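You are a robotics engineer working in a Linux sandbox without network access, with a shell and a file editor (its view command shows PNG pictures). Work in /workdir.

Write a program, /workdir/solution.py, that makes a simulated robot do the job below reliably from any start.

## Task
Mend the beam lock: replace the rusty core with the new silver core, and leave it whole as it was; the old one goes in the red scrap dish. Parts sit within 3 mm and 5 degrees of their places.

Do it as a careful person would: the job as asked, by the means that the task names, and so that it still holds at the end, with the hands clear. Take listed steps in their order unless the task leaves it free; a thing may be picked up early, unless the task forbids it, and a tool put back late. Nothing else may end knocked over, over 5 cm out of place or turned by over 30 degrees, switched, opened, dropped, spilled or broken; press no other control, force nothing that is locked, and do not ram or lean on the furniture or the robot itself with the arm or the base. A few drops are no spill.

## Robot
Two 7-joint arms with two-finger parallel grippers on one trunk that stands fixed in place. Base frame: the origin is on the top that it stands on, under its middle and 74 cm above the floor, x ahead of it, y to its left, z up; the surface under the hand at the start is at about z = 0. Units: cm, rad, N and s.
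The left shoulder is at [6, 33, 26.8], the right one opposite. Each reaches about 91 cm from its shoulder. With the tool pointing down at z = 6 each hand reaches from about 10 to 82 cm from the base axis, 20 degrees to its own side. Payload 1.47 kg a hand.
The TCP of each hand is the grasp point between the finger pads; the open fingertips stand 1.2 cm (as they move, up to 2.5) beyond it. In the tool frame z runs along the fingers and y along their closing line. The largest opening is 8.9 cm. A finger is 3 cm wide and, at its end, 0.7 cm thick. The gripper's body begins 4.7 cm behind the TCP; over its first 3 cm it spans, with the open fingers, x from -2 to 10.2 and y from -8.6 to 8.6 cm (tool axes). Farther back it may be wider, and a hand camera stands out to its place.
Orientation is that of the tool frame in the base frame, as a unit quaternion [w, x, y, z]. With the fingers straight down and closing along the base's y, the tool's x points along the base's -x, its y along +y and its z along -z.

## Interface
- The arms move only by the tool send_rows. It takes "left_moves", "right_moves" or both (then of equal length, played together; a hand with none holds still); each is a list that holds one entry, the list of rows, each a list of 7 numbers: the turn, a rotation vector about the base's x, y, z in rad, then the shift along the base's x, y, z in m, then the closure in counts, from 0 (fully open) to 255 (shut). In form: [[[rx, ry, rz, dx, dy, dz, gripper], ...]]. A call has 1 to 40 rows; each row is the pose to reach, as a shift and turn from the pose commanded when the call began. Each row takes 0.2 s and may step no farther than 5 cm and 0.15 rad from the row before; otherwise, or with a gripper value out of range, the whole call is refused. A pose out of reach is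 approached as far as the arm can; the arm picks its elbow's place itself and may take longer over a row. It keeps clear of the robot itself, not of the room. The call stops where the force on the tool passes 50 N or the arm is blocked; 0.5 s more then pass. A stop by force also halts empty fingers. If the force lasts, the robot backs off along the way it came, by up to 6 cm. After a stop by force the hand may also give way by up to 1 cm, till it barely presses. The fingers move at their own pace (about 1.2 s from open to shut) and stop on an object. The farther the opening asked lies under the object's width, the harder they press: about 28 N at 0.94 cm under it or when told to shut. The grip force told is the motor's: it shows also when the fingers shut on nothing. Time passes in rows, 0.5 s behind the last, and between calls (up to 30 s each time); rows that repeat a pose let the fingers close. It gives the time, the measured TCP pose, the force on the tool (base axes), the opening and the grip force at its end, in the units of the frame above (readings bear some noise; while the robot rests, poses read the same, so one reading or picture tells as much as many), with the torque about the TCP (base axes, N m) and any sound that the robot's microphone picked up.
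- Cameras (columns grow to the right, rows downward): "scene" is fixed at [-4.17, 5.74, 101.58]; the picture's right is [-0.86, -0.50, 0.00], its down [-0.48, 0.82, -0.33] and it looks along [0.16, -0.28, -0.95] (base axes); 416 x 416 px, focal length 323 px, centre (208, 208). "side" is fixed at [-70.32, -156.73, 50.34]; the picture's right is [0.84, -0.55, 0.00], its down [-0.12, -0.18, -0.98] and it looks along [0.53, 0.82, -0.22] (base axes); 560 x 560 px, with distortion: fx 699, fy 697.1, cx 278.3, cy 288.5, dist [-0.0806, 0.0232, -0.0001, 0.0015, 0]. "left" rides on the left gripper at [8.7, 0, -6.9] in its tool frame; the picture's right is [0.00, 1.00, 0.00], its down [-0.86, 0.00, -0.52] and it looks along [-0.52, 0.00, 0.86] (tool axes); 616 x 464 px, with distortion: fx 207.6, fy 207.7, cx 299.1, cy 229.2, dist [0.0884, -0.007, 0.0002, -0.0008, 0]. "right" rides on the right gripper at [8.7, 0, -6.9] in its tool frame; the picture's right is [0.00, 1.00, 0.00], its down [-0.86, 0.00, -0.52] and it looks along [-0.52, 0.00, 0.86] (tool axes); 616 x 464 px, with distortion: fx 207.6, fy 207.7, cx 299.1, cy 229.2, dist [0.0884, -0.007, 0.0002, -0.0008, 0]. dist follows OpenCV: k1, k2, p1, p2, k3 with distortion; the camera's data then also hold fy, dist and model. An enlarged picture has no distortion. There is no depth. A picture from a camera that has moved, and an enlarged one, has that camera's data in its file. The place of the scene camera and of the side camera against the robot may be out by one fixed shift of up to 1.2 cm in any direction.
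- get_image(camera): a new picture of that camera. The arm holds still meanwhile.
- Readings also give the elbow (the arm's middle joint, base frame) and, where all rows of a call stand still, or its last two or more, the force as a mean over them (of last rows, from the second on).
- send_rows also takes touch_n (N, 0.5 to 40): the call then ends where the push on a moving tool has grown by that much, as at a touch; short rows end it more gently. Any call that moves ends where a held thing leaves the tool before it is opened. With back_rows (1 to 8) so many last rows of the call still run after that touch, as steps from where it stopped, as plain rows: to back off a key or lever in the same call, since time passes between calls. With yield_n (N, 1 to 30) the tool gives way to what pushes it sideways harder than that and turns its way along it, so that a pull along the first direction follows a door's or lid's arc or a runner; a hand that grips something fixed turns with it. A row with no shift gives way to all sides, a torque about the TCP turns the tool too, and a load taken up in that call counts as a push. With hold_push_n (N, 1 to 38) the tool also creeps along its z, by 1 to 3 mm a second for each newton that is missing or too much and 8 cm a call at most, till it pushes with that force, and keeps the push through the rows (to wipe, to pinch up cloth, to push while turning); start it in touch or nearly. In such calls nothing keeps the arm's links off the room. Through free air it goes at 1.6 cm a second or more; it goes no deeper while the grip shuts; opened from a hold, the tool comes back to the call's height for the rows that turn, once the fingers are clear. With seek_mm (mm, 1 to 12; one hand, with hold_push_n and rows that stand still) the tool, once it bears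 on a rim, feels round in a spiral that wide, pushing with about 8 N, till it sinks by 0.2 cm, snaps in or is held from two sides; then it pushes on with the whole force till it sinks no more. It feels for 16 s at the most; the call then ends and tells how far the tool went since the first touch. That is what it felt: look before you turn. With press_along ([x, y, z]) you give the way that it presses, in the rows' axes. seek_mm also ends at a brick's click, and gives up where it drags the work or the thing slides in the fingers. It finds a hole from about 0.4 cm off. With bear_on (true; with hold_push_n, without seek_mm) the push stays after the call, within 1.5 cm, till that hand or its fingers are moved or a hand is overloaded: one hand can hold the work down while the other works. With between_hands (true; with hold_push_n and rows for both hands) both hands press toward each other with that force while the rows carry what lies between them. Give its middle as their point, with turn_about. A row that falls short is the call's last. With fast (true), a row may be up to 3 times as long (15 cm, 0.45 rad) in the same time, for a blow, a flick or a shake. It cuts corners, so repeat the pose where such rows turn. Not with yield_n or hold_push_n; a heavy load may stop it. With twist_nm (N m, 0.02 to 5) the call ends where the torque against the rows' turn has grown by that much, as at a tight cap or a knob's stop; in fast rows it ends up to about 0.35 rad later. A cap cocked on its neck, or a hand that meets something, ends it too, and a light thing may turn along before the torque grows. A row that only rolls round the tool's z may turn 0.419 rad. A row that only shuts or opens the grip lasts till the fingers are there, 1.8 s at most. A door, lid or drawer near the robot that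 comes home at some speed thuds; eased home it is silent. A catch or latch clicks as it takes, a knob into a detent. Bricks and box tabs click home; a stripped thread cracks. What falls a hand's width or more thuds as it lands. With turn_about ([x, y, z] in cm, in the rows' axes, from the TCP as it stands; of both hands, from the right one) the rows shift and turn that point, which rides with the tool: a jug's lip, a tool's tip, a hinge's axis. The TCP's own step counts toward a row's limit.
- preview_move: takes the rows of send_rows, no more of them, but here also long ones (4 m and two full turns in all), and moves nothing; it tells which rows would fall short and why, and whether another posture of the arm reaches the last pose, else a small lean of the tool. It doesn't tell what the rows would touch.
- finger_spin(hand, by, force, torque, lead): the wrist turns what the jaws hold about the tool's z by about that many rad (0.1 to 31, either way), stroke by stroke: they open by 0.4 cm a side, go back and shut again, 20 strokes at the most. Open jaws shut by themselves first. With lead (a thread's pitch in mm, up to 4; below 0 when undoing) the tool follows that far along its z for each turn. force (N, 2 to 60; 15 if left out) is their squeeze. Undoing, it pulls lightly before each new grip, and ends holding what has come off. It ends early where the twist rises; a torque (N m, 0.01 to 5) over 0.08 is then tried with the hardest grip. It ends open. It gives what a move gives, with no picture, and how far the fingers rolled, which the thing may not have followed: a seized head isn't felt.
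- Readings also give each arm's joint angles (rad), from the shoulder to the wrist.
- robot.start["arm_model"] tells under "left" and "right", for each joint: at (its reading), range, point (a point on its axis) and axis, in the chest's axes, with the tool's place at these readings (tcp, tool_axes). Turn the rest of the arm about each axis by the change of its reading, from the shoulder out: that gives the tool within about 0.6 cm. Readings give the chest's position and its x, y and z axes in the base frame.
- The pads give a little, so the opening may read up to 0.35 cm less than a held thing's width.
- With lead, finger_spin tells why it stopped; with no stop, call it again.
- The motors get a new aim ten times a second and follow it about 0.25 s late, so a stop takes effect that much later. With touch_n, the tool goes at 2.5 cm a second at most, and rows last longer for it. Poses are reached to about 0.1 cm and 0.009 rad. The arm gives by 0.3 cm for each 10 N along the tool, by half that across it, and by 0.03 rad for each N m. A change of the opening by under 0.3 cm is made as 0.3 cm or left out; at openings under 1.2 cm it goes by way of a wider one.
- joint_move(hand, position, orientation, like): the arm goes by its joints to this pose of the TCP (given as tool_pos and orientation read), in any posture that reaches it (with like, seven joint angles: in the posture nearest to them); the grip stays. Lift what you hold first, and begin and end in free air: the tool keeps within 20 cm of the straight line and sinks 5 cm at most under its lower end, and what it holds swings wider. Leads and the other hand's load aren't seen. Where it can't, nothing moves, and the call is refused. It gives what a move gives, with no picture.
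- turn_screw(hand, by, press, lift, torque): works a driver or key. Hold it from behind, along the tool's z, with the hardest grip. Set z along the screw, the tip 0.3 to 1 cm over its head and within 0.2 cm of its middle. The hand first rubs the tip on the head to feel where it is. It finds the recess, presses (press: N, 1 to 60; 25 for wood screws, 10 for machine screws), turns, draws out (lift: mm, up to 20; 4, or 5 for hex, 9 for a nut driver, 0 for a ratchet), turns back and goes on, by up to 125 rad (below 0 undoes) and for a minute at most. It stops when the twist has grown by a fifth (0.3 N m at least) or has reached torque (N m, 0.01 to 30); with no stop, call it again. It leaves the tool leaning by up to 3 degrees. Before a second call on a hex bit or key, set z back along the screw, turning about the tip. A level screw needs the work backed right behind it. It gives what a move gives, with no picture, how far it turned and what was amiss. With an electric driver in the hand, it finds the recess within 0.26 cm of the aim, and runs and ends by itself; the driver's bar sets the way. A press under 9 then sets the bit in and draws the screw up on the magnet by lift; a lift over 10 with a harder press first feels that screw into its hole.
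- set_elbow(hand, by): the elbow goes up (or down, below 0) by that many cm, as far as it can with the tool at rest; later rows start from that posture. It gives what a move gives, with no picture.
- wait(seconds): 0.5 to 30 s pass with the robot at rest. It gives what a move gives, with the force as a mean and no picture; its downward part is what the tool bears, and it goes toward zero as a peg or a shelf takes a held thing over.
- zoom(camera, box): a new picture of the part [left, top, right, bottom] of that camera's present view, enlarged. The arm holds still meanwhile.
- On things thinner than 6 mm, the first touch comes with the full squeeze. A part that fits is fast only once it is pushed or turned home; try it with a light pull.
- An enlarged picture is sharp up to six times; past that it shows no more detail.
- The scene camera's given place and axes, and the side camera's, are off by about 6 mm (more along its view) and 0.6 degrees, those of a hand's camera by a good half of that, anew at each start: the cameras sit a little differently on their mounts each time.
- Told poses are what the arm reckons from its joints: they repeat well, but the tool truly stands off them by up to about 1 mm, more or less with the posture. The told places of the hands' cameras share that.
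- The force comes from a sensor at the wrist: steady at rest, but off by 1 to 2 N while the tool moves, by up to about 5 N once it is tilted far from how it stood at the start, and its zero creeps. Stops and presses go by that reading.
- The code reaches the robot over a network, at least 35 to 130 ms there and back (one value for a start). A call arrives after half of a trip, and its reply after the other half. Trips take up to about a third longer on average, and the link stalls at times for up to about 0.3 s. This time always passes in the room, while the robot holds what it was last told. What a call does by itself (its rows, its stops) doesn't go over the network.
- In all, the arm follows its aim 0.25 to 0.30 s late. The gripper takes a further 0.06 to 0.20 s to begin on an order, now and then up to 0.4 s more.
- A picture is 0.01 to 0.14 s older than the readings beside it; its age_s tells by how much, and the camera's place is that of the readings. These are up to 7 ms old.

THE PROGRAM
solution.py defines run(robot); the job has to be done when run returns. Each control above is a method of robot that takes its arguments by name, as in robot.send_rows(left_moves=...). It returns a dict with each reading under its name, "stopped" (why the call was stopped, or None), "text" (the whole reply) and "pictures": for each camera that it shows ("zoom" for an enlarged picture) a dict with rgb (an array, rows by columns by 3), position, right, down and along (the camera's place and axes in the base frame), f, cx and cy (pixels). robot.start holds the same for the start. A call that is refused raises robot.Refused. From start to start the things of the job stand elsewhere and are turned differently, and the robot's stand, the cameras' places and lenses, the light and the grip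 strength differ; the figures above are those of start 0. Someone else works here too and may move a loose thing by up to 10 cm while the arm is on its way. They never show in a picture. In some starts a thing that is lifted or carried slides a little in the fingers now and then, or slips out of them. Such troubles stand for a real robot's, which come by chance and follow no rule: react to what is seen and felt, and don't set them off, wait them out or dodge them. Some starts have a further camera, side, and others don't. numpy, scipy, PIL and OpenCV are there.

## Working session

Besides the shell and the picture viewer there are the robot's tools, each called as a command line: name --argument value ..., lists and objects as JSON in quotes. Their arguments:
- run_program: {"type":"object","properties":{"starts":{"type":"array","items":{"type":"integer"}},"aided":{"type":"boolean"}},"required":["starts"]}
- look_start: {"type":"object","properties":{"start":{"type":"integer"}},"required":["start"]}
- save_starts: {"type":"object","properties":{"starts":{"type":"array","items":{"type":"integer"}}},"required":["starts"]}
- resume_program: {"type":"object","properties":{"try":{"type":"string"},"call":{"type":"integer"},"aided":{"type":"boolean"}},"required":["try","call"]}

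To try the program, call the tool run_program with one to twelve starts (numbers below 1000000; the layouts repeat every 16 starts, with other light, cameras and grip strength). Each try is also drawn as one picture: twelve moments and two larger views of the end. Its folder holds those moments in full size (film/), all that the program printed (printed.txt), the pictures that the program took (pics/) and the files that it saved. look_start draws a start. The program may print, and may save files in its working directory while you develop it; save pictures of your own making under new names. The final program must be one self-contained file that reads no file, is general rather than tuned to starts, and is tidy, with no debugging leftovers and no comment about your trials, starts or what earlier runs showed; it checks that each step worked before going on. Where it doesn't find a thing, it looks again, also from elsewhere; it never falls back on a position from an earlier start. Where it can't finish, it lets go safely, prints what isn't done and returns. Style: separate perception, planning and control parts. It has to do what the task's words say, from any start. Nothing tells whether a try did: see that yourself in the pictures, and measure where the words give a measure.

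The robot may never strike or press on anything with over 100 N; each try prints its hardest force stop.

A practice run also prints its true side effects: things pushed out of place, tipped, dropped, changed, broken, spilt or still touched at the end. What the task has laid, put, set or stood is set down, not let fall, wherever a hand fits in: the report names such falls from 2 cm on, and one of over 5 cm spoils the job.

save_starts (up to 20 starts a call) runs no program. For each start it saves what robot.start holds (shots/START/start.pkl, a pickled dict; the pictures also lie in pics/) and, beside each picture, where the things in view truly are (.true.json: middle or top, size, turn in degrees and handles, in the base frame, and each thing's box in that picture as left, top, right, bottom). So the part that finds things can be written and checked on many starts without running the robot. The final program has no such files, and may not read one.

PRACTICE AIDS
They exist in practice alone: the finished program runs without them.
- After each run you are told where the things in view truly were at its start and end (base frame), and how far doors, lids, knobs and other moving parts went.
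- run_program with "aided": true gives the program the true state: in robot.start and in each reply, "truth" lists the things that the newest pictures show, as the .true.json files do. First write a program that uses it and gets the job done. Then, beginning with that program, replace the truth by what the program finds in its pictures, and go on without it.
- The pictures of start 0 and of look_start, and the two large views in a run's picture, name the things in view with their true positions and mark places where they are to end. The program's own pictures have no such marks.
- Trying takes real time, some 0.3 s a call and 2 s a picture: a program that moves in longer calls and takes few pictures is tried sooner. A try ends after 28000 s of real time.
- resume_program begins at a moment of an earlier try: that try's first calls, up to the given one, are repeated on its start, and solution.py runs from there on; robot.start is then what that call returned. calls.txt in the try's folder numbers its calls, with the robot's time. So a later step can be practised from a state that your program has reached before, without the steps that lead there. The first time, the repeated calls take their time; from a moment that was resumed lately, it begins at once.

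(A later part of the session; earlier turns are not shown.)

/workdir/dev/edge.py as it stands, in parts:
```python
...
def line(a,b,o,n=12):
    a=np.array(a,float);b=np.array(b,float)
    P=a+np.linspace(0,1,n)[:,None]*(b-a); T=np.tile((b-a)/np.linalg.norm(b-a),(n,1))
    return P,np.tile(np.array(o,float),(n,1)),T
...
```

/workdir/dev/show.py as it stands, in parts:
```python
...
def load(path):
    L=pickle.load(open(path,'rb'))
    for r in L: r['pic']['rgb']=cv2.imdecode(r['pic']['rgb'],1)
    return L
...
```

View /workdir/dev/m.png

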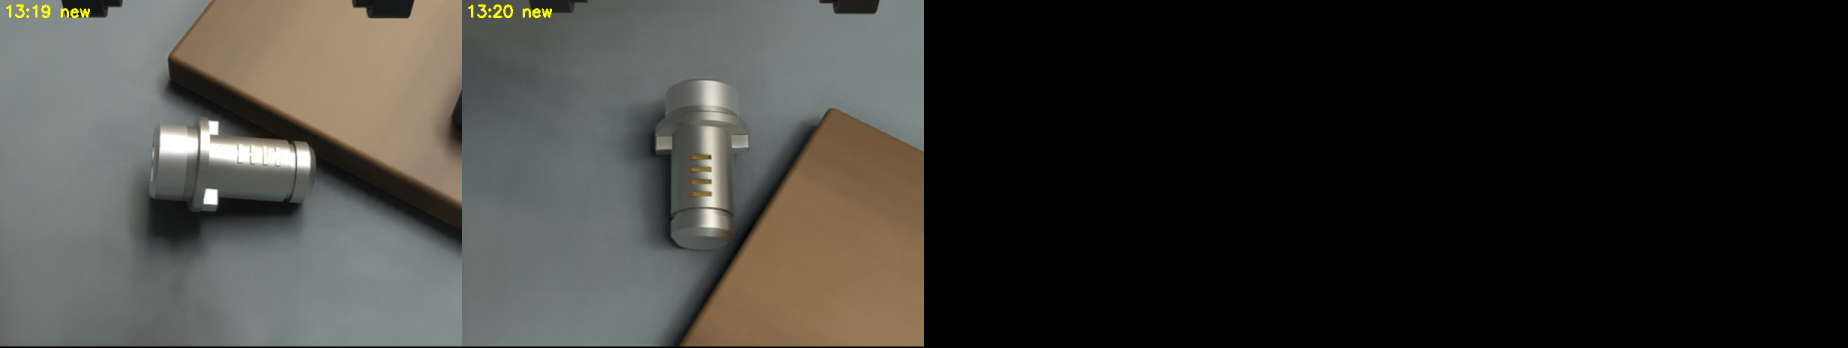

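```bash
cd /workdir; ls; ls src dev runs; wc -l src/*; cat src/a_head.py; cat src/c_plan.py
```

```text
dev
pics
runs
shots
solution.py
src
start0
dev:
aid.py
base.py
cal1.py
cal2.py
cal3.py
carve.py
carve2.py
delta0L.npy
e1.py
e10.py
e11.py
e12.py
e13.py
e14.py
e15.py
e2.py
e3.py
e4.py
e5.py
e6.py
e7.py
e8.py
e9.py
edge.py
fix5.py
kin0.py
log5.pkl
m.png
m1.png
m2.png
mont.py
ov.py
reach.py
scenes0.png
scenes1.png
show.py
showlog.py
tab.py
util.py

runs:
002_start0
003_start0
004_start0
005_start0
006_start0
007_start0
008_start0
009_start0
010_start0
011_start0
012_start0
013_start112
013_start128
013_start16
013_start32
013_start48
013_start64
013_start80
013_start96
014_start15
014_start5
015_start0
016_start11
016_start13
016_start15
016_start6

src:
a_head.py
c_plan.py
d_control.py
   85 src/a_head.py
  256 src/c_plan.py
  205 src/d_control.py
  546 total
"""Replaces the rusty core of the beam lock with the new silver one.

Parts: geometry, perception, planning, control, and the job that joins them.
Lengths are in cm, angles in rad unless a name says degrees, forces in N.
"""
import itertools
from dataclasses import dataclass, field

import cv2
import numpy as np
from scipy.optimize import least_squares
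from scipy.spatial.transform import Rotation

# =============================================================================
# Geometry
# =============================================================================

X, Y, UP = np.eye(3)
DOWN = np.diag([-1.0, 1.0, -1.0])       # the tool with its fingers straight down
SIDES = ("left", "right")
FULL_OPENING = 8.88


class Failure(Exception):
    """A step that could not be done."""


def other_side(side):
    return SIDES[1 - SIDES.index(side)]


def unit(v):
    return np.asarray(v, float) / np.linalg.norm(v, axis=-1, keepdims=True)


def spin(axis, angle):
    """Rotation matrices about one axis, for one angle or for many."""
    return Rotation.from_rotvec(np.multiply.outer(angle, axis)).as_matrix()


def rotvec(rot):
    return Rotation.from_matrix(rot).as_rotvec()


class Pose:
    """A frame: its origin and its axes (the columns of rot)."""

    def __init__(self, pos=(0, 0, 0), rot=np.eye(3)):
        self.pos, self.rot = np.array(pos, float), np.array(rot, float)

    @staticmethod
    def level(x, y, z, yaw):
        return Pose([x, y, z], spin(UP, yaw))

    @property
    def yaw(self):
        return np.arctan2(self.rot[1, 0], self.rot[0, 0])

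    def __call__(self, points):
        return np.asarray(points, float) @ self.rot.T + self.pos

    def __matmul__(self, other):
        return Pose(self(other.pos), self.rot @ other.rot)

    def inverse(self):
        return Pose(-self.pos @ self.rot, self.rot.T)

    def local(self, points):
        return (np.asarray(points, float) - self.pos) @ self.rot

    def shifted(self, by):
        return Pose(self.pos + by, self.rot)

    def turned(self, axis, angle):
        """This frame, turned about one of its own axes."""
        return Pose(self.pos, self.rot @ spin(axis, angle))

    def gap(self, other):
        """Distance and angle to another frame."""
        return np.linalg.norm(self.pos - other.pos), np.linalg.norm(rotvec(self.rot.T @ other.rot))


def fingertip(opening):
    """How far the fingertips stand beyond the TCP at an opening."""
    return np.sqrt(5.5 ** 2 - (opening / 2 - 0.8935) ** 2) - 2.969


# =============================================================================
# Planning
# =============================================================================

# The arm stretched upward, from its shoulder: a point on each joint's axis, and the TCP.
JOINT_POINTS = np.array([[0, 0, 0], [0, 0, 0], [0, 0, 0], [5.25, 0, 29.3],
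                         [-2.5, 0, 63.55], [-2.5, 0, 63.55], [-10.1, 0, 73.25]])
STRETCHED_TOOL = Pose([-10.1, 0, 88.23], np.diag([-1.0, -1.0, 1.0]))

# Balls that cover the stretched right arm (the left is its mirror image): link, x, y, z, radius.
ARM_BALLS = np.array(
    [[0, 0, 0, z, 5.2] for z in (-24, -20, -16, -12)]
    + [[1, 0, -0.5, -8, 5.2], [1, 0, -1, -4, 5.2], [1, 0, -1.5, 0, 5.4], [1, 0, 3, 0, 5.2]]
    + [[2, 0, 8, 0, 5.4], [2, 0, 8.3, 5, 5.2], [2, 0, 8.3, 10, 5.4], [2, 0, 3, 10, 5.2], [2, 0, -0.5, 10, 5.2],
       [2, 0, 0, 15, 5]]
    + [[3, 0, 0, 20, 5], [3, 2.5, 1.5, 25, 5], [3, 5.25, 3, 29.3, 5], [3, 5.25, -2, 29.3, 5]]
    + [[4, 5.25, -6.5, 29.3, 5], [4, 1.5, -7, 34, 4.6], [4, -2.5, -6.5, 38.5, 4.8], [4, -2.5, -0.5, 38.5, 4.8],
       [4, -2.5, 0, 43, 4.6]]
    + [[5, -2.5, 0, 48, 4.5], [5, -2.5, -3.5, 53, 3.6], [5, -2.5, -6, 58, 3.4], [5, -2.5, -5.5, 63.55, 4]]
    + [[6, -2.5, 1.5, 63.55, 4.4], [6, -6.3, 0.5, 64, 4.4], [6, -10.1, 0, 64.5, 4.4], [6, -10.1, 0, 68.5, 4.2]])

# Balls that cover the gripper's body and its camera, in the tool frame: x, y, z, radius.
HAND_BALLS = np.array([[0, 0, -15.5, 4.2], [0, 0, -12, 4.2], [0, -1.5, -9, 3.6], [0, 1.5, -9, 3.6],
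                       [5, 0, -10, 2.6], [8.5, -1.6, -7.7, 2.3], [8.5, 1.6, -7.7, 2.3]])


def finger_balls(opening):
    """Balls that cover the two fingers and their links, in the tool frame."""
    half, tip = opening / 2, fingertip(opening)
    one = [[0, 3.2 + 0.35 * half, -6, 2.0], [0, 1.9 + 0.85 * half, tip - 5.2, 1.9], [0, half + 0.6, tip - 3, 1.5]]
    one += [[x, half + 0.35, tip - 0.6, 0.6] for x in (-1, 0, 1)]
    return np.vstack([one, np.multiply(one, [1, -1, 1, 1])])


class Kinematics:
    """Forward and inverse kinematics of one arm."""

    def __init__(self, start, side):
        model = start["arm_model"][side]
        self.shoulder = np.add(start["chest position"], model["point"][0])
        self.sense = np.sign(model["axis"][0][2])
        self.axes = [Y if k % 2 else UP * self.sense for k in range(7)]
        self.low, self.high = np.array(model["range"]).T

    def frames(self, joints):
        """How each link has moved from the stretched arm, for many postures: turns and shifts."""
        joints = np.atleast_2d(joints)
        turns, shifts = [np.tile(np.eye(3), (len(joints), 1, 1))], [np.tile(self.shoulder, (len(joints), 1))]
        for axis, point, angle in zip(self.axes, JOINT_POINTS, joints.T):
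            turn = turns[-1] @ spin(axis, angle)
            shifts.append(shifts[-1] + turns[-1] @ point - turn @ point)
            turns.append(turn)
        return np.stack(turns, 1), np.stack(shifts, 1)

    def tool(self, joints):
        turns, shifts = self.frames(joints)
        return Pose(shifts[0, 7], turns[0, 7]) @ STRETCHED_TOOL

    def balls(self, joints, opening, load=None):
        """Centres (posture, ball, xyz), radii and links of the balls that cover the arm."""
        hand = np.vstack([HAND_BALLS, finger_balls(opening), np.reshape([] if load is None else load, (-1, 4))])
        links = np.r_[ARM_BALLS[:, 0], np.full(len(hand), 7)].astype(int)
        points = np.vstack([ARM_BALLS[:, 1:4] * [1, self.sense, 1], STRETCHED_TOOL(hand[:, :3])])
        turns, shifts = self.frames(joints)
        centres = np.einsum("nbij,bj->nbi", turns[:, links], points) + shifts[:, links]
        return centres, np.r_[ARM_BALLS[:, 4], hand[:, 3]], links

    def postures(self, pose, step=0.05):
        """All postures within the joints' ranges that reach a pose, sampled over the last joint."""
        q7 = np.arange(self.low[6], self.high[6], step)
        link6 = pose.rot @ STRETCHED_TOOL.rot.T @ spin(self.axes[6], -q7)
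        reach = pose.pos + link6 @ (JOINT_POINTS[5] - STRETCHED_TOOL.pos) - self.shoulder
        upper, fore = JOINT_POINTS[3], JOINT_POINTS[5] - JOINT_POINTS[3]
        cosine = ((reach ** 2).sum(1) - upper @ upper - fore @ fore) / (2 * np.linalg.norm(upper) * np.linalg.norm(fore))
        keep = np.abs(cosine) < 1
        if not keep.any():
            return np.zeros((0, 7))
        q7, link6, along = q7[keep], link6[keep], unit(reach[keep])
        q4 = np.arccos(cosine[keep]) + np.arctan2(upper[0], upper[2]) - np.arctan2(fore[0], fore[2])
        bend = spin(Y, q4)
        own_along = unit(upper + bend @ fore)
        own_across = np.cross(Y, own_along)
        # The elbow swings about the line to the wrist until the forearm is square to joint 6.
        axis6 = link6[:, :, 1]
        lean = (axis6 * along).sum(1)
        first = axis6 - lean[:, None] * along
        size = np.linalg.norm(first, axis=1) + 1e-9
        first /= size[:, None]
        cosine = -lean * (bend[:, :, 2] * own_along).sum(1) / (size * (bend[:, :, 2] * own_across).sum(1))
        sine = np.sqrt(np.maximum(1 - cosine ** 2, 0))
        found = []
        for swing, flip in itertools.product((1, -1), (1, -1)):
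            across = cosine[:, None] * first + swing * sine[:, None] * np.cross(along, first)
            link3 = (np.stack([along, across, np.cross(along, across)], 2)
                     @ np.stack([own_along, own_across, np.cross(own_along, own_across)], 1))
            wrist = np.swapaxes(link3 @ bend, 1, 2) @ link6
            joints = np.c_[self.sense * np.arctan2(flip * link3[:, 1, 2], flip * link3[:, 0, 2]),
                           flip * np.arccos(np.clip(link3[:, 2, 2], -1, 1)),
                           self.sense * np.arctan2(flip * link3[:, 2, 1], -flip * link3[:, 2, 0]), q4,
                           self.sense * np.arctan2(-wrist[:, 0, 1], wrist[:, 1, 1]),
                           np.arctan2(-wrist[:, 2, 0], wrist[:, 2, 2]), q7]
            found.append(joints[(np.abs(cosine) <= 1) & (self.slack(joints) > 0)])
        return np.vstack(found)

    def slack(self, joints):
        """The least distance of any joint from an end of its range."""
        return np.minimum(joints - self.low, self.high - joints).min(-1)

    def follow(self, joints, pose):
        """Where many postures end when they go to a pose with the least joint motion.

        Also gives how freely each can move there (the Jacobian's least singular value)."""
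        joints = np.array(joints, float)
        for _ in range(40):
            turns, shifts = self.frames(joints)
            tcp = turns[:, 7] @ STRETCHED_TOOL.pos + shifts[:, 7]
            left = np.c_[pose.pos - tcp, 25 * rotvec(pose.rot @ np.swapaxes(turns[:, 7] @ STRETCHED_TOOL.rot, 1, 2))]
            axes = np.einsum("nkij,kj->nki", turns[:, :7], np.array(self.axes))
            points = np.einsum("nkij,kj->nki", turns[:, :7], JOINT_POINTS) + shifts[:, :7]
            rates = np.concatenate([np.cross(axes, tcp[:, None] - points), 25 * axes], 2)
            square = np.swapaxes(rates, 1, 2) @ rates
            size = np.linalg.norm(left, axis=1)
            if np.percentile(size, 90) < 0.01:
                break
            left *= np.minimum(1, 2.5 / (size + 1e-9))[:, None]
            joints += (rates @ np.linalg.solve(square + 0.3 * np.eye(6), left[..., None]))[..., 0]
        freedom = np.sqrt(np.maximum(np.linalg.eigvalsh(square)[:, 0], 0))
        return joints, np.where(size < 0.1, freedom, 0)


class Room:
    """The things that the arms keep clear of, as boxes over the table."""

    def __init__(self):
        self.boxes = {}
        self.put("bracket", Pose(), [-2, 0, 6], [9.5, 3.5, 6])
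        self.put("mast", Pose([0, 0, 10], spin(Y, -0.245)), [0, 0, 45], [2.2, 2.2, 45])

    def put(self, name, pose, middle, half, handled=False):
        """Adds or moves a box. One that covers handled parts counts only while an arm travels."""
        self.boxes[name] = (pose @ Pose(middle), np.array(half, float), handled)

    def distance(self, points, travelling):
        """How far each point is from the table and the nearest box."""
        least = np.minimum(points[..., 2], np.minimum(points[..., 0] + 35, 88 - np.abs(points[..., 1])))
        for pose, half, handled in self.boxes.values():
            if travelling or not handled:
                out = np.abs(pose.local(points)) - half
                least = np.minimum(least, np.linalg.norm(np.maximum(out, 0), axis=-1) + np.minimum(out.max(-1), 0))
        return least


class Planner:
    """Chooses postures, and joint paths between them."""

    # Turned out to its own side, with the shoulder's bulge away from the work.
    REST = np.array([-2.4, 0.4, 1.2, 1.7, -0.35, 1.5, 0.0])

    def __init__(self, start, room):
        self.arms = {side: Kinematics(start, side) for side in SIDES}
        self.room = room
        self.random = np.random.default_rng(0)

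    def clearance(self, side, joints, opening, other=None, load=None):
        """The least gap of each posture to the room, to the arm itself and to the other arm.

        Without a load (balls in the tool frame) the fingers are at work and may touch things."""
        arm = self.arms[side]
        centres, radii, links = arm.balls(joints, opening, load)
        other_joints, other_opening = other or (self.REST, 0.0)
        theirs, their_radii, _ = self.arms[other_side(side)].balls(other_joints, other_opening)

        def least_gap(one, one_radii, two, two_radii):
            square = (one ** 2).sum(-1)[:, :, None] + (two ** 2).sum(-1)[:, None] - 2 * one @ np.swapaxes(two, 1, 2)
            return (np.sqrt(np.maximum(square, 0)) - one_radii[:, None] - two_radii).min((1, 2))

        travelling = load is not None
        body = (links > 1) & ((radii > 1.6) | travelling)
        gaps = [(self.room.distance(centres[:, body], travelling) - radii[body]).min(1) * (1 if travelling else 2),
                least_gap(centres[:, body], radii[body], theirs, their_radii)]
        for near, far in ((links <= 2, links >= 5), ((links == 3) | (links == 4), links == 7), (links == 0, links == 4)):
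            gaps.append(least_gap(centres[:, near], radii[near], centres[:, far], radii[far]))
        gaps.append(least_gap(centres[:, links == 5], radii[links == 5],
                              centres[:, links == 7], radii[links == 7]) + 2)
        return np.min(gaps, 0)

    def rate(self, side, joints, poses, opening, other):
        """Takes postures through some poses. Gives where the usable ones end, and their merits."""
        arm, merit = self.arms[side], np.ones(len(joints))
        for pose in poses:
            if len(joints):
                joints, freedom = arm.follow(joints, pose)
                merit = np.min([merit, self.clearance(side, joints, opening, other) / 5, arm.slack(joints) / 0.35,
                                (freedom - 1.5) / 7, (1.7 - np.abs(joints[:, 1])) / 0.7], 0)
                joints, merit = joints[merit > -0.2], merit[merit > -0.2]
        return joints, merit

    def choices(self, side, poses, opening, near=None, other=None):
        """Postures at the first pose from which the arm can go through all poses, best first, with their merits."""
        joints, merit = self.rate(side, self.arms[side].postures(poses[-1], 0.1), poses[::-1], opening, other)
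        rank = merit - 0.1 * np.abs(joints[:, 1])
        if near is not None:
            rank -= 0.025 * np.linalg.norm(joints - near, axis=1)
        order = np.argsort(-rank)
        return joints[order], merit[order]

    def merit(self, side, poses, opening):
        """How well an arm reaches some poses: 1 with ease, under 0 not at all."""
        return self.choices(side, poses, opening)[1].max(initial=-1)

    def path(self, side, begin, end, opening, other, load):
        """Postures from begin to end with clear straight stretches between them."""
        arm = self.arms[side]
        at_ends = self.clearance(side, np.array([begin, end]), opening, other, load)

        def clear(a, b):
            joints = np.linspace(a, b, 2 + int(np.abs(b - a).max() / 0.04))
            # An end may be tighter than the way has to be; the margin grows with the distance from it.
            margin = np.min([np.minimum(gap - 0.4 + 6 * np.linalg.norm(joints - posture, axis=1), 3.0)
                             for gap, posture in zip(at_ends, (begin, end))], 0)
            return np.all(self.clearance(side, joints, opening, other, load) > margin)

        if clear(begin, end):
            return [begin, end]
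        trees = [[[begin]], [[end]]]
        for attempt in range(1500):
            spread = 0.3 + attempt / 300
            aim = begin + self.random.random() * (end - begin) + self.random.normal(0, spread, 7)
            aim = np.clip(aim, arm.low + 0.15, arm.high - 0.15)
            grown, waiting = trees[attempt % 2], trees[1 - attempt % 2]
            branch = min(grown, key=lambda way: np.linalg.norm(way[-1] - aim))
            aim = branch[-1] + (aim - branch[-1]) * min(1, 0.8 / np.linalg.norm(aim - branch[-1]))
            if not clear(branch[-1], aim):
                continue
            grown.append(branch + [aim])
            partner = min(waiting, key=lambda way: np.linalg.norm(way[-1] - aim))
            if clear(aim, partner[-1]):
                way = grown[-1] + partner[::-1]
                return self.shorten(way[::-1] if attempt % 2 else way, clear)
        return None

    def shorten(self, way, clear):
        for _ in range(60):
            if len(way) < 3:
                break
            i, j = np.sort(self.random.choice(len(way) - 1, 2, replace=False))
            a, b = (way[k] + self.random.random() * (way[k + 1] - way[k]) for k in (i, j))
            if clear(a, b):
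                way = way[:i + 1] + [a, b] + way[j + 1:]
        short, k = [way[0]], 0
        while k < len(way) - 1:
            k = next(j for j in range(len(way) - 1, k, -1) if j == k + 1 or clear(way[k], way[j]))
            short.append(way[k])
        return short
```

```bash
cd /workdir; cat src/d_control.py; cat dev/aid.py; cat dev/e15.py; cat dev/show.py
```

```text
# =============================================================================
# Control
# =============================================================================

class Lost(Failure):
    """The held part has left the fingers."""


@dataclass
class Hold:
    """A part in the fingers: its pose in the tool frame and the opening that it keeps."""
    part: "Part"
    pose: Pose
    opening: float


class Rig:
    """The robot: passes calls on and keeps both hands' readings fresh."""

    def __init__(self, robot, planner):
        self.robot, self.planner = robot, planner
        self.hands = {side: Hand(self, side) for side in SIDES}
        self.sounds = []

    def call(self, control, **arguments):
        reply = getattr(self.robot, control)(**arguments)
        for hand in self.hands.values():
            hand.read(reply)
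        if reply.get("heard"):
            self.sounds.append(str(reply["heard"]))
        return reply

    def heard(self, sound):
        return any(sound in entry for entry in self.sounds)


class Hand:
    """One arm with its gripper."""

    def __init__(self, rig, side):
        self.rig, self.side = rig, side
        self.arm = rig.planner.arms[side]
        self.read(rig.robot.start)
        self.aim = self.pose        # the pose last commanded
        self.closure = 255 * (1 - min(self.opening / FULL_OPENING, 1))
        self.hold = None

    @property
    def other(self):
        return self.rig.hands[other_side(self.side)]

    def read(self, reply):
        if self.side + "_tool_pos" in reply:
            w, x, y, z = reply[self.side + "_orientation"]
            self.pose = Pose(reply[self.side + "_tool_pos"], Rotation.from_quat([x, y, z, w]).as_matrix())
            self.force = np.array(reply[self.side + "_force"], float)
            self.opening = reply[self.side + "_grip_width"]
            self.joints = np.array(reply[self.side + "_joint angles"], float)

    def check_hold(self):
        if self.hold and self.opening < self.hold.opening - min(0.3, 0.5 * self.hold.opening):
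            name, self.hold = self.hold.part.name, None
            raise Lost(f"the {name} left the fingers")

    # ---- straight moves

    def rows(self, pose, step, begin=None):
        shift, turn = pose.pos - self.aim.pos, rotvec(pose.rot @ self.aim.rot.T)
        count = max(1, int(np.ceil(max(np.linalg.norm(shift) / step, np.linalg.norm(turn) / 0.1))))
        return [[*map(float, np.r_[turn, shift / 100] * k / min(count, 37)), float(self.closure)]
                for k in range(1, min(count, 37) + 1)]

    def move(self, pose, step=1.5, rest=0, **options):
        """Goes straight to a pose. Tells whether it got there without a stop."""
        rows = self.rows(pose, step)
        reply = self.rig.call("send_rows", **{self.side + "_moves": [rows + rows[-1:] * rest]}, **options)
        arrived = not reply["stopped"] and not any("out of reach" in key for key in reply)
        self.aim = pose if arrived else self.pose
        self.reply = reply
        self.check_hold()
        return arrived

    def settle(self, pose, within=0.07):
        """In free air: goes to a pose and corrects until the readings agree."""
        self.move(pose, rest=1)
        for _ in range(3):
            distance, angle = self.pose.gap(pose)
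            if distance < within and angle < 0.012:
                break
            if distance > 0.25 or angle > 0.02:
                self.aim = self.pose
                self.move(pose, rest=1)
            else:
                self.move(self.aim.shifted(0.6 * (pose.pos - self.pose.pos)), rest=1)
        if self.pose.gap(pose)[0] > 0.4 or self.pose.gap(pose)[1] > 0.04:
            raise Failure(f"the {self.side} hand can't reach its pose")

    def slide(self, by, step=1.0, **options):
        return self.move(self.aim.shifted(by), step, **options)

    def set_opening(self, opening):
        self.closure = float(np.clip(255 * (1 - opening / FULL_OPENING), 0, 255))
        self.move(self.aim, rest=2)

    def grasp(self, part, pose, width):
        """Shuts on a part that lies at a pose, and checks that the fingers stop at its width."""
        self.set_opening(0)
        if abs(self.opening - width) > max(0.12, 0.12 * width):
            return False
        held = self.pose.inverse() @ pose
        self.hold = Hold(part, held, self.opening)
        self.aim = self.pose
        return True

    def release(self, opening):
        self.hold = None
        self.set_opening(opening)

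    # ---- moves in contact

    def seek(self, reach_mm):
        """Feels round for a hole while bearing on its rim."""
        still = [[0.0] * 6 + [float(self.closure)]] * 3
        reply = self.rig.call("send_rows", **{self.side + "_moves": [still]}, hold_push_n=9, seek_mm=reach_mm)
        self.reply = reply
        self.aim = self.pose
        self.check_hold()

    def press(self, limit, zero):
        """Pushes straight down in small steps, easing off side loads, until a snap or a force limit."""
        load = np.zeros(3)
        for _ in range(45):
            self.slide([0.02 * load[0], 0.02 * load[1], -0.12])
            load = self.force - zero
            if self.rig.heard("snap") or load[2] > limit:
                break
        self.move(self.pose)

    # ---- long moves

    def travel(self, poses, opening=None, beside_other=False):
        """Goes to the first pose, in a posture from which the others are in reach."""
        planner, opening = self.rig.planner, self.opening if opening is None else opening
        if not beside_other:
            self.other.rest()
        other = (self.other.joints, self.other.opening)
        postures, merits = planner.choices(self.side, poses, opening, self.joints, other)
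        tried = []
        for joints, merit in zip(postures, merits):
            if len(tried) < 5 and all(np.abs(joints - old).max() > 0.5 for old in tried):
                tried.append(joints)
                print('   travel',self.side,np.round(poses[0].pos,1),np.round(joints,2),round(merit,2))
                if not self.go_by_joints(joints):
                    continue
                got = planner.rate(self.side, self.joints[None], poses, opening, other)[1].max(initial=-1)
                if got > min(merit - 0.2, 0.4) and self.can_reach(poses):
                    self.settle(poses[0], 0.2)
                    return
                print('   got',got)
        raise Failure(f"the {self.side} arm finds no way to {np.round(poses[-1].pos)}")

    def can_reach(self, poses):
        rows = [self.rows(pose, np.inf)[-1] for pose in poses]
        text = self.rig.call("preview_move", **{self.side + "_moves": [rows]})["text"]
        if "every row is in reach" not in text: print('   preview',text[:300])
        return "every row is in reach" in text

    def rest(self):
        if self.pose.gap(self.arm.tool(Planner.REST))[0] > 3 and not self.go_by_joints(Planner.REST):
            raise Failure(f"the {self.side} arm can't get out of the way")

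    def go_by_joints(self, goal):
        """Takes the tool to where a posture has it; plans anew where the arm strays from the path."""
        load = [[*self.hold.pose(ball[:3]), ball[3]] for ball in self.hold.part.balls] if self.hold else []
        for _ in range(6):
            way = self.rig.planner.path(self.side, self.joints, goal, self.opening,
                                        (self.other.joints, self.other.opening), load)
            if way is None:
                print('   no path')
                return False
            steps = [joints for a, b in zip(way, way[1:])
                     for joints in np.linspace(a, b, 2 + int((np.abs(b - a) * JOINT_WEIGHTS).max() / 0.8))[1:]]
            if all(self.step_by_joints(joints) for joints in steps):
                break
        distance, angle = self.pose.gap(self.arm.tool(goal))
        return distance < 1 and angle < 0.05

    def step_by_joints(self, joints):
        pose = self.arm.tool(joints)
        x, y, z, w = Rotation.from_matrix(pose.rot).as_quat().tolist()
        try:
            reply = self.rig.call("joint_move", hand=self.side, position=pose.pos.tolist(),
                                  orientation=[w, x, y, z], like=joints.tolist())
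        except self.rig.robot.Refused as e:
            print('   refused',e,np.round(self.joints,2),np.round(joints,2))
            return False
        self.aim = self.pose if reply["stopped"] else pose
        if reply["stopped"] or np.abs(self.joints - joints).max() > 0.3: print('   jm',reply["stopped"],np.round(self.joints - joints,2))
        self.check_hold()
        return not reply["stopped"] and np.abs(self.joints - joints).max() < 0.5


JOINT_WEIGHTS = np.array([1, 1, 1, 1, 0.8, 0.8, 0.5])

import pickle
np.set_printoptions(precision=2,suppress=True)
def lev(t,z=0): return Pose.level(*t['centre'][:2],z,np.radians(t['yaw']))
def down(p,yaw,z): return Pose([p[0],p[1],z],spin(UP,yaw)@DOWN)
def proj(pic,P):
    d=np.asarray(P,float)-pic['position']; z=d@pic['along']; x=d@pic['right']/z; y=d@pic['down']/z
    r2=x*x+y*y; k=1+pic['dist'][0]*r2+pic['dist'][1]*r2*r2
    return np.array([pic['f']*x*k+pic['cx'],pic['f']*y*k+pic['cy']]),z
LOG=[];T={};FULL={}
def shot(h,tag,c=None,size=None):
    robot=h.rig.robot
    o=robot.get_image(camera=h.side); pic=o['pictures'][h.side]
    for t in o['truth']: T[t['name']]=t
    if c is not None:
        (u,v),z=proj(pic,c); half=max(52,size*pic['f']/z)
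        pic=robot.zoom(camera=h.side,box=[int(u-half),int(v-half*.753),int(u+half),int(v+half*.753)])['pictures']['zoom']
    pic=dict(pic); pic['rgb']=cv2.imencode('.png',pic['rgb'])[1]
    LOG.append(dict(tag=tag,side=h.side,pic=pic,pos=h.pose.pos,rot=h.pose.rot,opening=h.opening,truth=o['truth'],other=(h.other.pose.pos,h.other.pose.rot,h.other.opening)))
def dump(): pickle.dump(LOG,open('log.pkl','wb'))
def begin(robot):
    room=Room(); P=Planner(robot.start,room); rig=Rig(robot,P)
    for t in robot.start['truth']: T[t['name']]=t
    room.put('board',Pose([44,0,0]),[0,0,13],[12,60,13])
    for h in rig.hands.values(): h.move(Pose([h.pose.pos[0],h.pose.pos[1],38],DOWN),step=4)
    for side,s in(('left',1),('right',-1)):
        h=rig.hands[side]
        for y in(14,44):
            h.travel([down([30,s*y],0,37)]); shot(h,'survey')
        for w in(7.5,4.5,1.5):
            h.set_opening(w)
            for sg in(-1,1): shot(h,'finger',h.pose([0,sg*w/2,fingertip(w)-0.8]),3.2)
    lock=lev(T['carrier beam']); room.put('beam',lock,[0,0,2.5],[19.8,5.5,2.5]); room.put('housing',lock,[0,0,4.25],[3.2,4.8,4.25]); room.put('foot',lock,[14,0,4.2],[5,5,4.2]); room.put('parts',lock,[0,0,9],[2,4.2,2.5],True)
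    lf=lev(T['beam lock leaflet']); room.put('board',lf@Pose([0,-9.65,0],spin(X,-0.47)),[0,3,15],[21,3,15])
    return room,P,rig,lock
def run(robot):
  try:
    room,P,rig,lock=begin(robot)
    st=lev(T['core stand']); c=T['new silver core']; d=T['red scrap dish']['centre']
    L=[('lock',lock.pos,lock.yaw,11.7,8,7.5,6),('lock',lock.pos,lock.yaw+np.pi/2,10.3,8,7.5,7),('sK',st([3.4,-2,0]),st.yaw,6.4,2,2,7),('new',c['centre'],np.radians(c['yaw']),3,3,c['centre'][2],3),('new',c['centre'],np.radians(c['yaw']+90),3,3,c['centre'][2],3),('dish',d,np.pi/2,6,3,2,10)]
    for n,p,yaw,z,w,zo,size in L:
        opts=[(P.merit(side,[down(p,yaw+a,z+7),down(p,yaw+a,z)],w),side,a) for side in SIDES for a in(0,np.pi)]
        m,side,a=max(opts); h=rig.hands[side]
        try:
            h.set_opening(w); h.travel([down(p,yaw+a,z+7),down(p,yaw+a,z)],w); shot(h,n,[p[0],p[1],zo],size)
        except Failure as e: print('  FAIL',n,e)
    print('t',h.reply['t'])
  finally: dump()
import sys,pickle,numpy as np,cv2,glob
def load(path):
    L=pickle.load(open(path,'rb'))
    for r in L: r['pic']['rgb']=cv2.imdecode(r['pic']['rgb'],1)
    return L
def sheet(ims,cols=4,scale=0.75,out='/workdir/dev/m.png'):
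    cells=[]
    for tag,im in ims:
        c=np.zeros((464,616,3),np.uint8); im=im[::-1,::-1]
        if im.shape[0]>464 or im.shape[1]>616: f=min(464/im.shape[0],616/im.shape[1]); im=cv2.resize(im,None,fx=f,fy=f,interpolation=cv2.INTER_AREA)
        h,w=min(464,im.shape[0]),min(616,im.shape[1]); c[:h,:w]=im[:h,:w]
        cv2.putText(c,tag,(5,22),0,0.7,(255,255,0),2); cells.append(c)
    while len(cells)%cols: cells.append(np.zeros_like(cells[0]))
    W=np.vstack([np.hstack(cells[k:k+cols]) for k in range(0,len(cells),cols)])
    cv2.imwrite(out,cv2.resize(W,None,fx=scale,fy=scale,interpolation=cv2.INTER_AREA)[...,::-1])
if __name__=='__main__':
    ims=[]
    for p in sorted(glob.glob(f'/workdir/runs/{sys.argv[1]}/log.pkl')):
        for i,r in enumerate(load(p)):
            if any(r['tag'].startswith(a) or a==str(i) for a in sys.argv[4:]): ims.append((f"{p.split('/')[-2][9:]}:{i} {r['tag']}",r['pic']['rgb']))
    sheet(ims,int(sys.argv[2]),float(sys.argv[3]))
```

View /workdir/runs/016_start6/film.png

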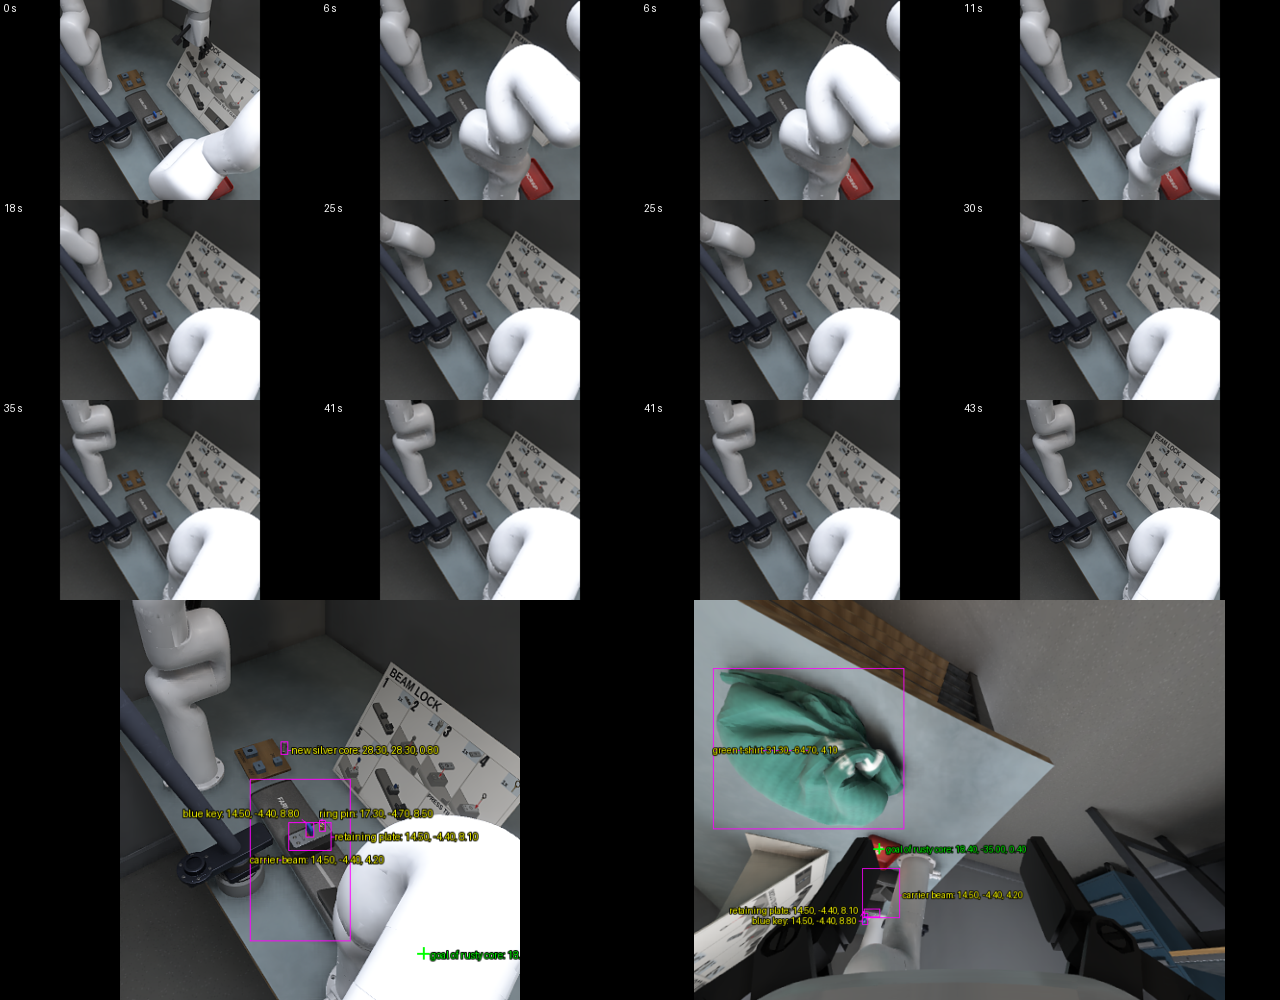

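```bash
cd /workdir; cat runs/016_start6/printed.txt | head -40; sed -n 1,60p runs/016_start6/calls.txt | cut -c1-220
```

```text
   travel left [30. 14. 37.] [ 0.71 -0.57 -0.03  2.15 -0.02  1.56 -2.45] 1.0
   travel left [30. 44. 37.] [-0.56 -0.71  0.08  2.24  0.05  1.62  2.65] 1.0
   jm stopped (left hand): the force on the tool passed its limit at 101 N (the readings are from after the stop); the commanded pose is now the measured one [ 0.37 -0.18 -0.24  0.08  0.06  0.04  0.46]
   jm stopped (left hand): the force on the tool passed its limit at 88 N (the readings are from after the stop); the commanded pose is now the measured one [ 0.46 -0.31 -0.3   0.19  0.09 -0.02  0.57]
   jm stopped (left hand): the force on the tool passed its limit at 78 N (the readings are from after the stop); the commanded pose is now the measured one [ 0.46 -0.31 -0.31  0.19  0.09 -0.03  0.54]
   jm stopped (left hand): the force on the tool passed its limit at 68 N (the readings are from after the stop); the commanded pose is now the measured one [ 0.47 -0.33 -0.32  0.21  0.09 -0.05  0.52]
   jm stopped (left hand): the force on the tool passed its limit at 69 N (the readings are from after the stop); the commanded pose is now the measured one [ 0.47 -0.33 -0.32  0.22  0.08 -0.06  0.5 ]
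   jm stopped (left hand): the force on the tool passed its limit at 86 N (the readings are from after the stop); the commanded pose is now the measured one [ 0.42 -0.39 -0.29  0.27  0.08 -0.13  0.47]
Traceback (most recent call last):
  File "solution.py", line 584, in run
    room,P,rig,lock=begin(robot)
                    ~~~~~^^^^^^^
  File "solution.py", line 575, in begin
    h.travel([down([30,s*y],0,37)]); shot(h,'survey')
    ~~~~~~~~^^^^^^^^^^^^^^^^^^^^^^^
  File "solution.py", line 488, in travel
    self.other.rest()
    ~~~~~~~~~~~~~~~^^
  File "solution.py", line 513, in rest
    raise Failure(f"the {self.side} arm can't get out of the way")
<run_path>.Failure: the left arm can't get out of the way
1 1.3 s send_rows
2 2.5 s send_rows
3 4.2 s joint_move
4 5.9 s joint_move
5 7.7 s joint_move
6 9.3 s joint_move
7 11.0 s joint_move
8 12.7 s joint_move
9 14.1 s joint_move
10 14.2 s preview_move
11 15.3 s send_rows
12 15.4 s get_image
13 17.8 s joint_move
14 20.1 s joint_move
15 22.4 s joint_move
16 24.6 s joint_move
17 24.8 s preview_move
18 25.9 s send_rows
19 26.0 s get_image
20 27.7 s send_rows
21 27.8 s get_image
22 28.0 s zoom
23 28.1 s get_image
24 28.3 s zoom
25 30.2 s send_rows
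26 30.3 s get_image
27 30.4 s zoom
28 30.6 s get_image
29 30.7 s zoom
30 32.6 s send_rows
31 32.8 s get_image
32 33.0 s zoom
33 33.1 s get_image
34 33.3 s zoom
35 35.5 s joint_move
36 36.9 s joint_move
37 38.0 s joint_move
38 39.1 s joint_move
39 40.3 s joint_move
40 41.4 s joint_move
41 42.5 s joint_move
```

```bash
cd /workdir; cat > dev/wall.py <<'E'
import pickle,numpy as np,cv2
cells=[]
for n in (0,6,11,13,15,5):
    s=pickle.load(open(f'shots/{n}/start.pkl','rb')); pic=s['pictures']['scene']
    # orthophoto of the table plane
    xs=np.arange(90,-40,-0.3); ys=np.arange(130,-60,-0.3)
    P=np.stack(np.broadcast_arrays(xs[:,None],ys[None],0*xs[:,None]),-1)
    d=P-pic['position']; z=d@pic['along']; u=pic['f']*(d@pic['right'])/z+pic['cx']; v=pic['f']*(d@pic['down'])/z+pic['cy']
    im=cv2.remap(pic['rgb'],u.astype('f4'),v.astype('f4'),1); im=(255*(im/255.)**0.6).astype('u1')
    for y in range(120,-60,-20):
        c=int((130-y)/.3); cv2.line(im,(c,0),(c,12),(255,255,0),1); cv2.putText(im,str(y),(c-10,25),0,0.4,(255,255,0))
    for x in range(80,-40,-20):
        c=int((90-x)/.3); cv2.line(im,(0,c),(12,c),(255,255,0),1); cv2.putText(im,str(x),(14,c+4),0,0.4,(255,255,0))
    cv2.putText(im,str(n),(50,60),0,1,(255,0,0),2)
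    cells.append(im)
cv2.imwrite('dev/m.png',np.vstack([np.hstack(cells[k:k+2]) for k in (0,2,4)])[...,::-1])
E
python dev/wall.py
```

```text
(no output)
```

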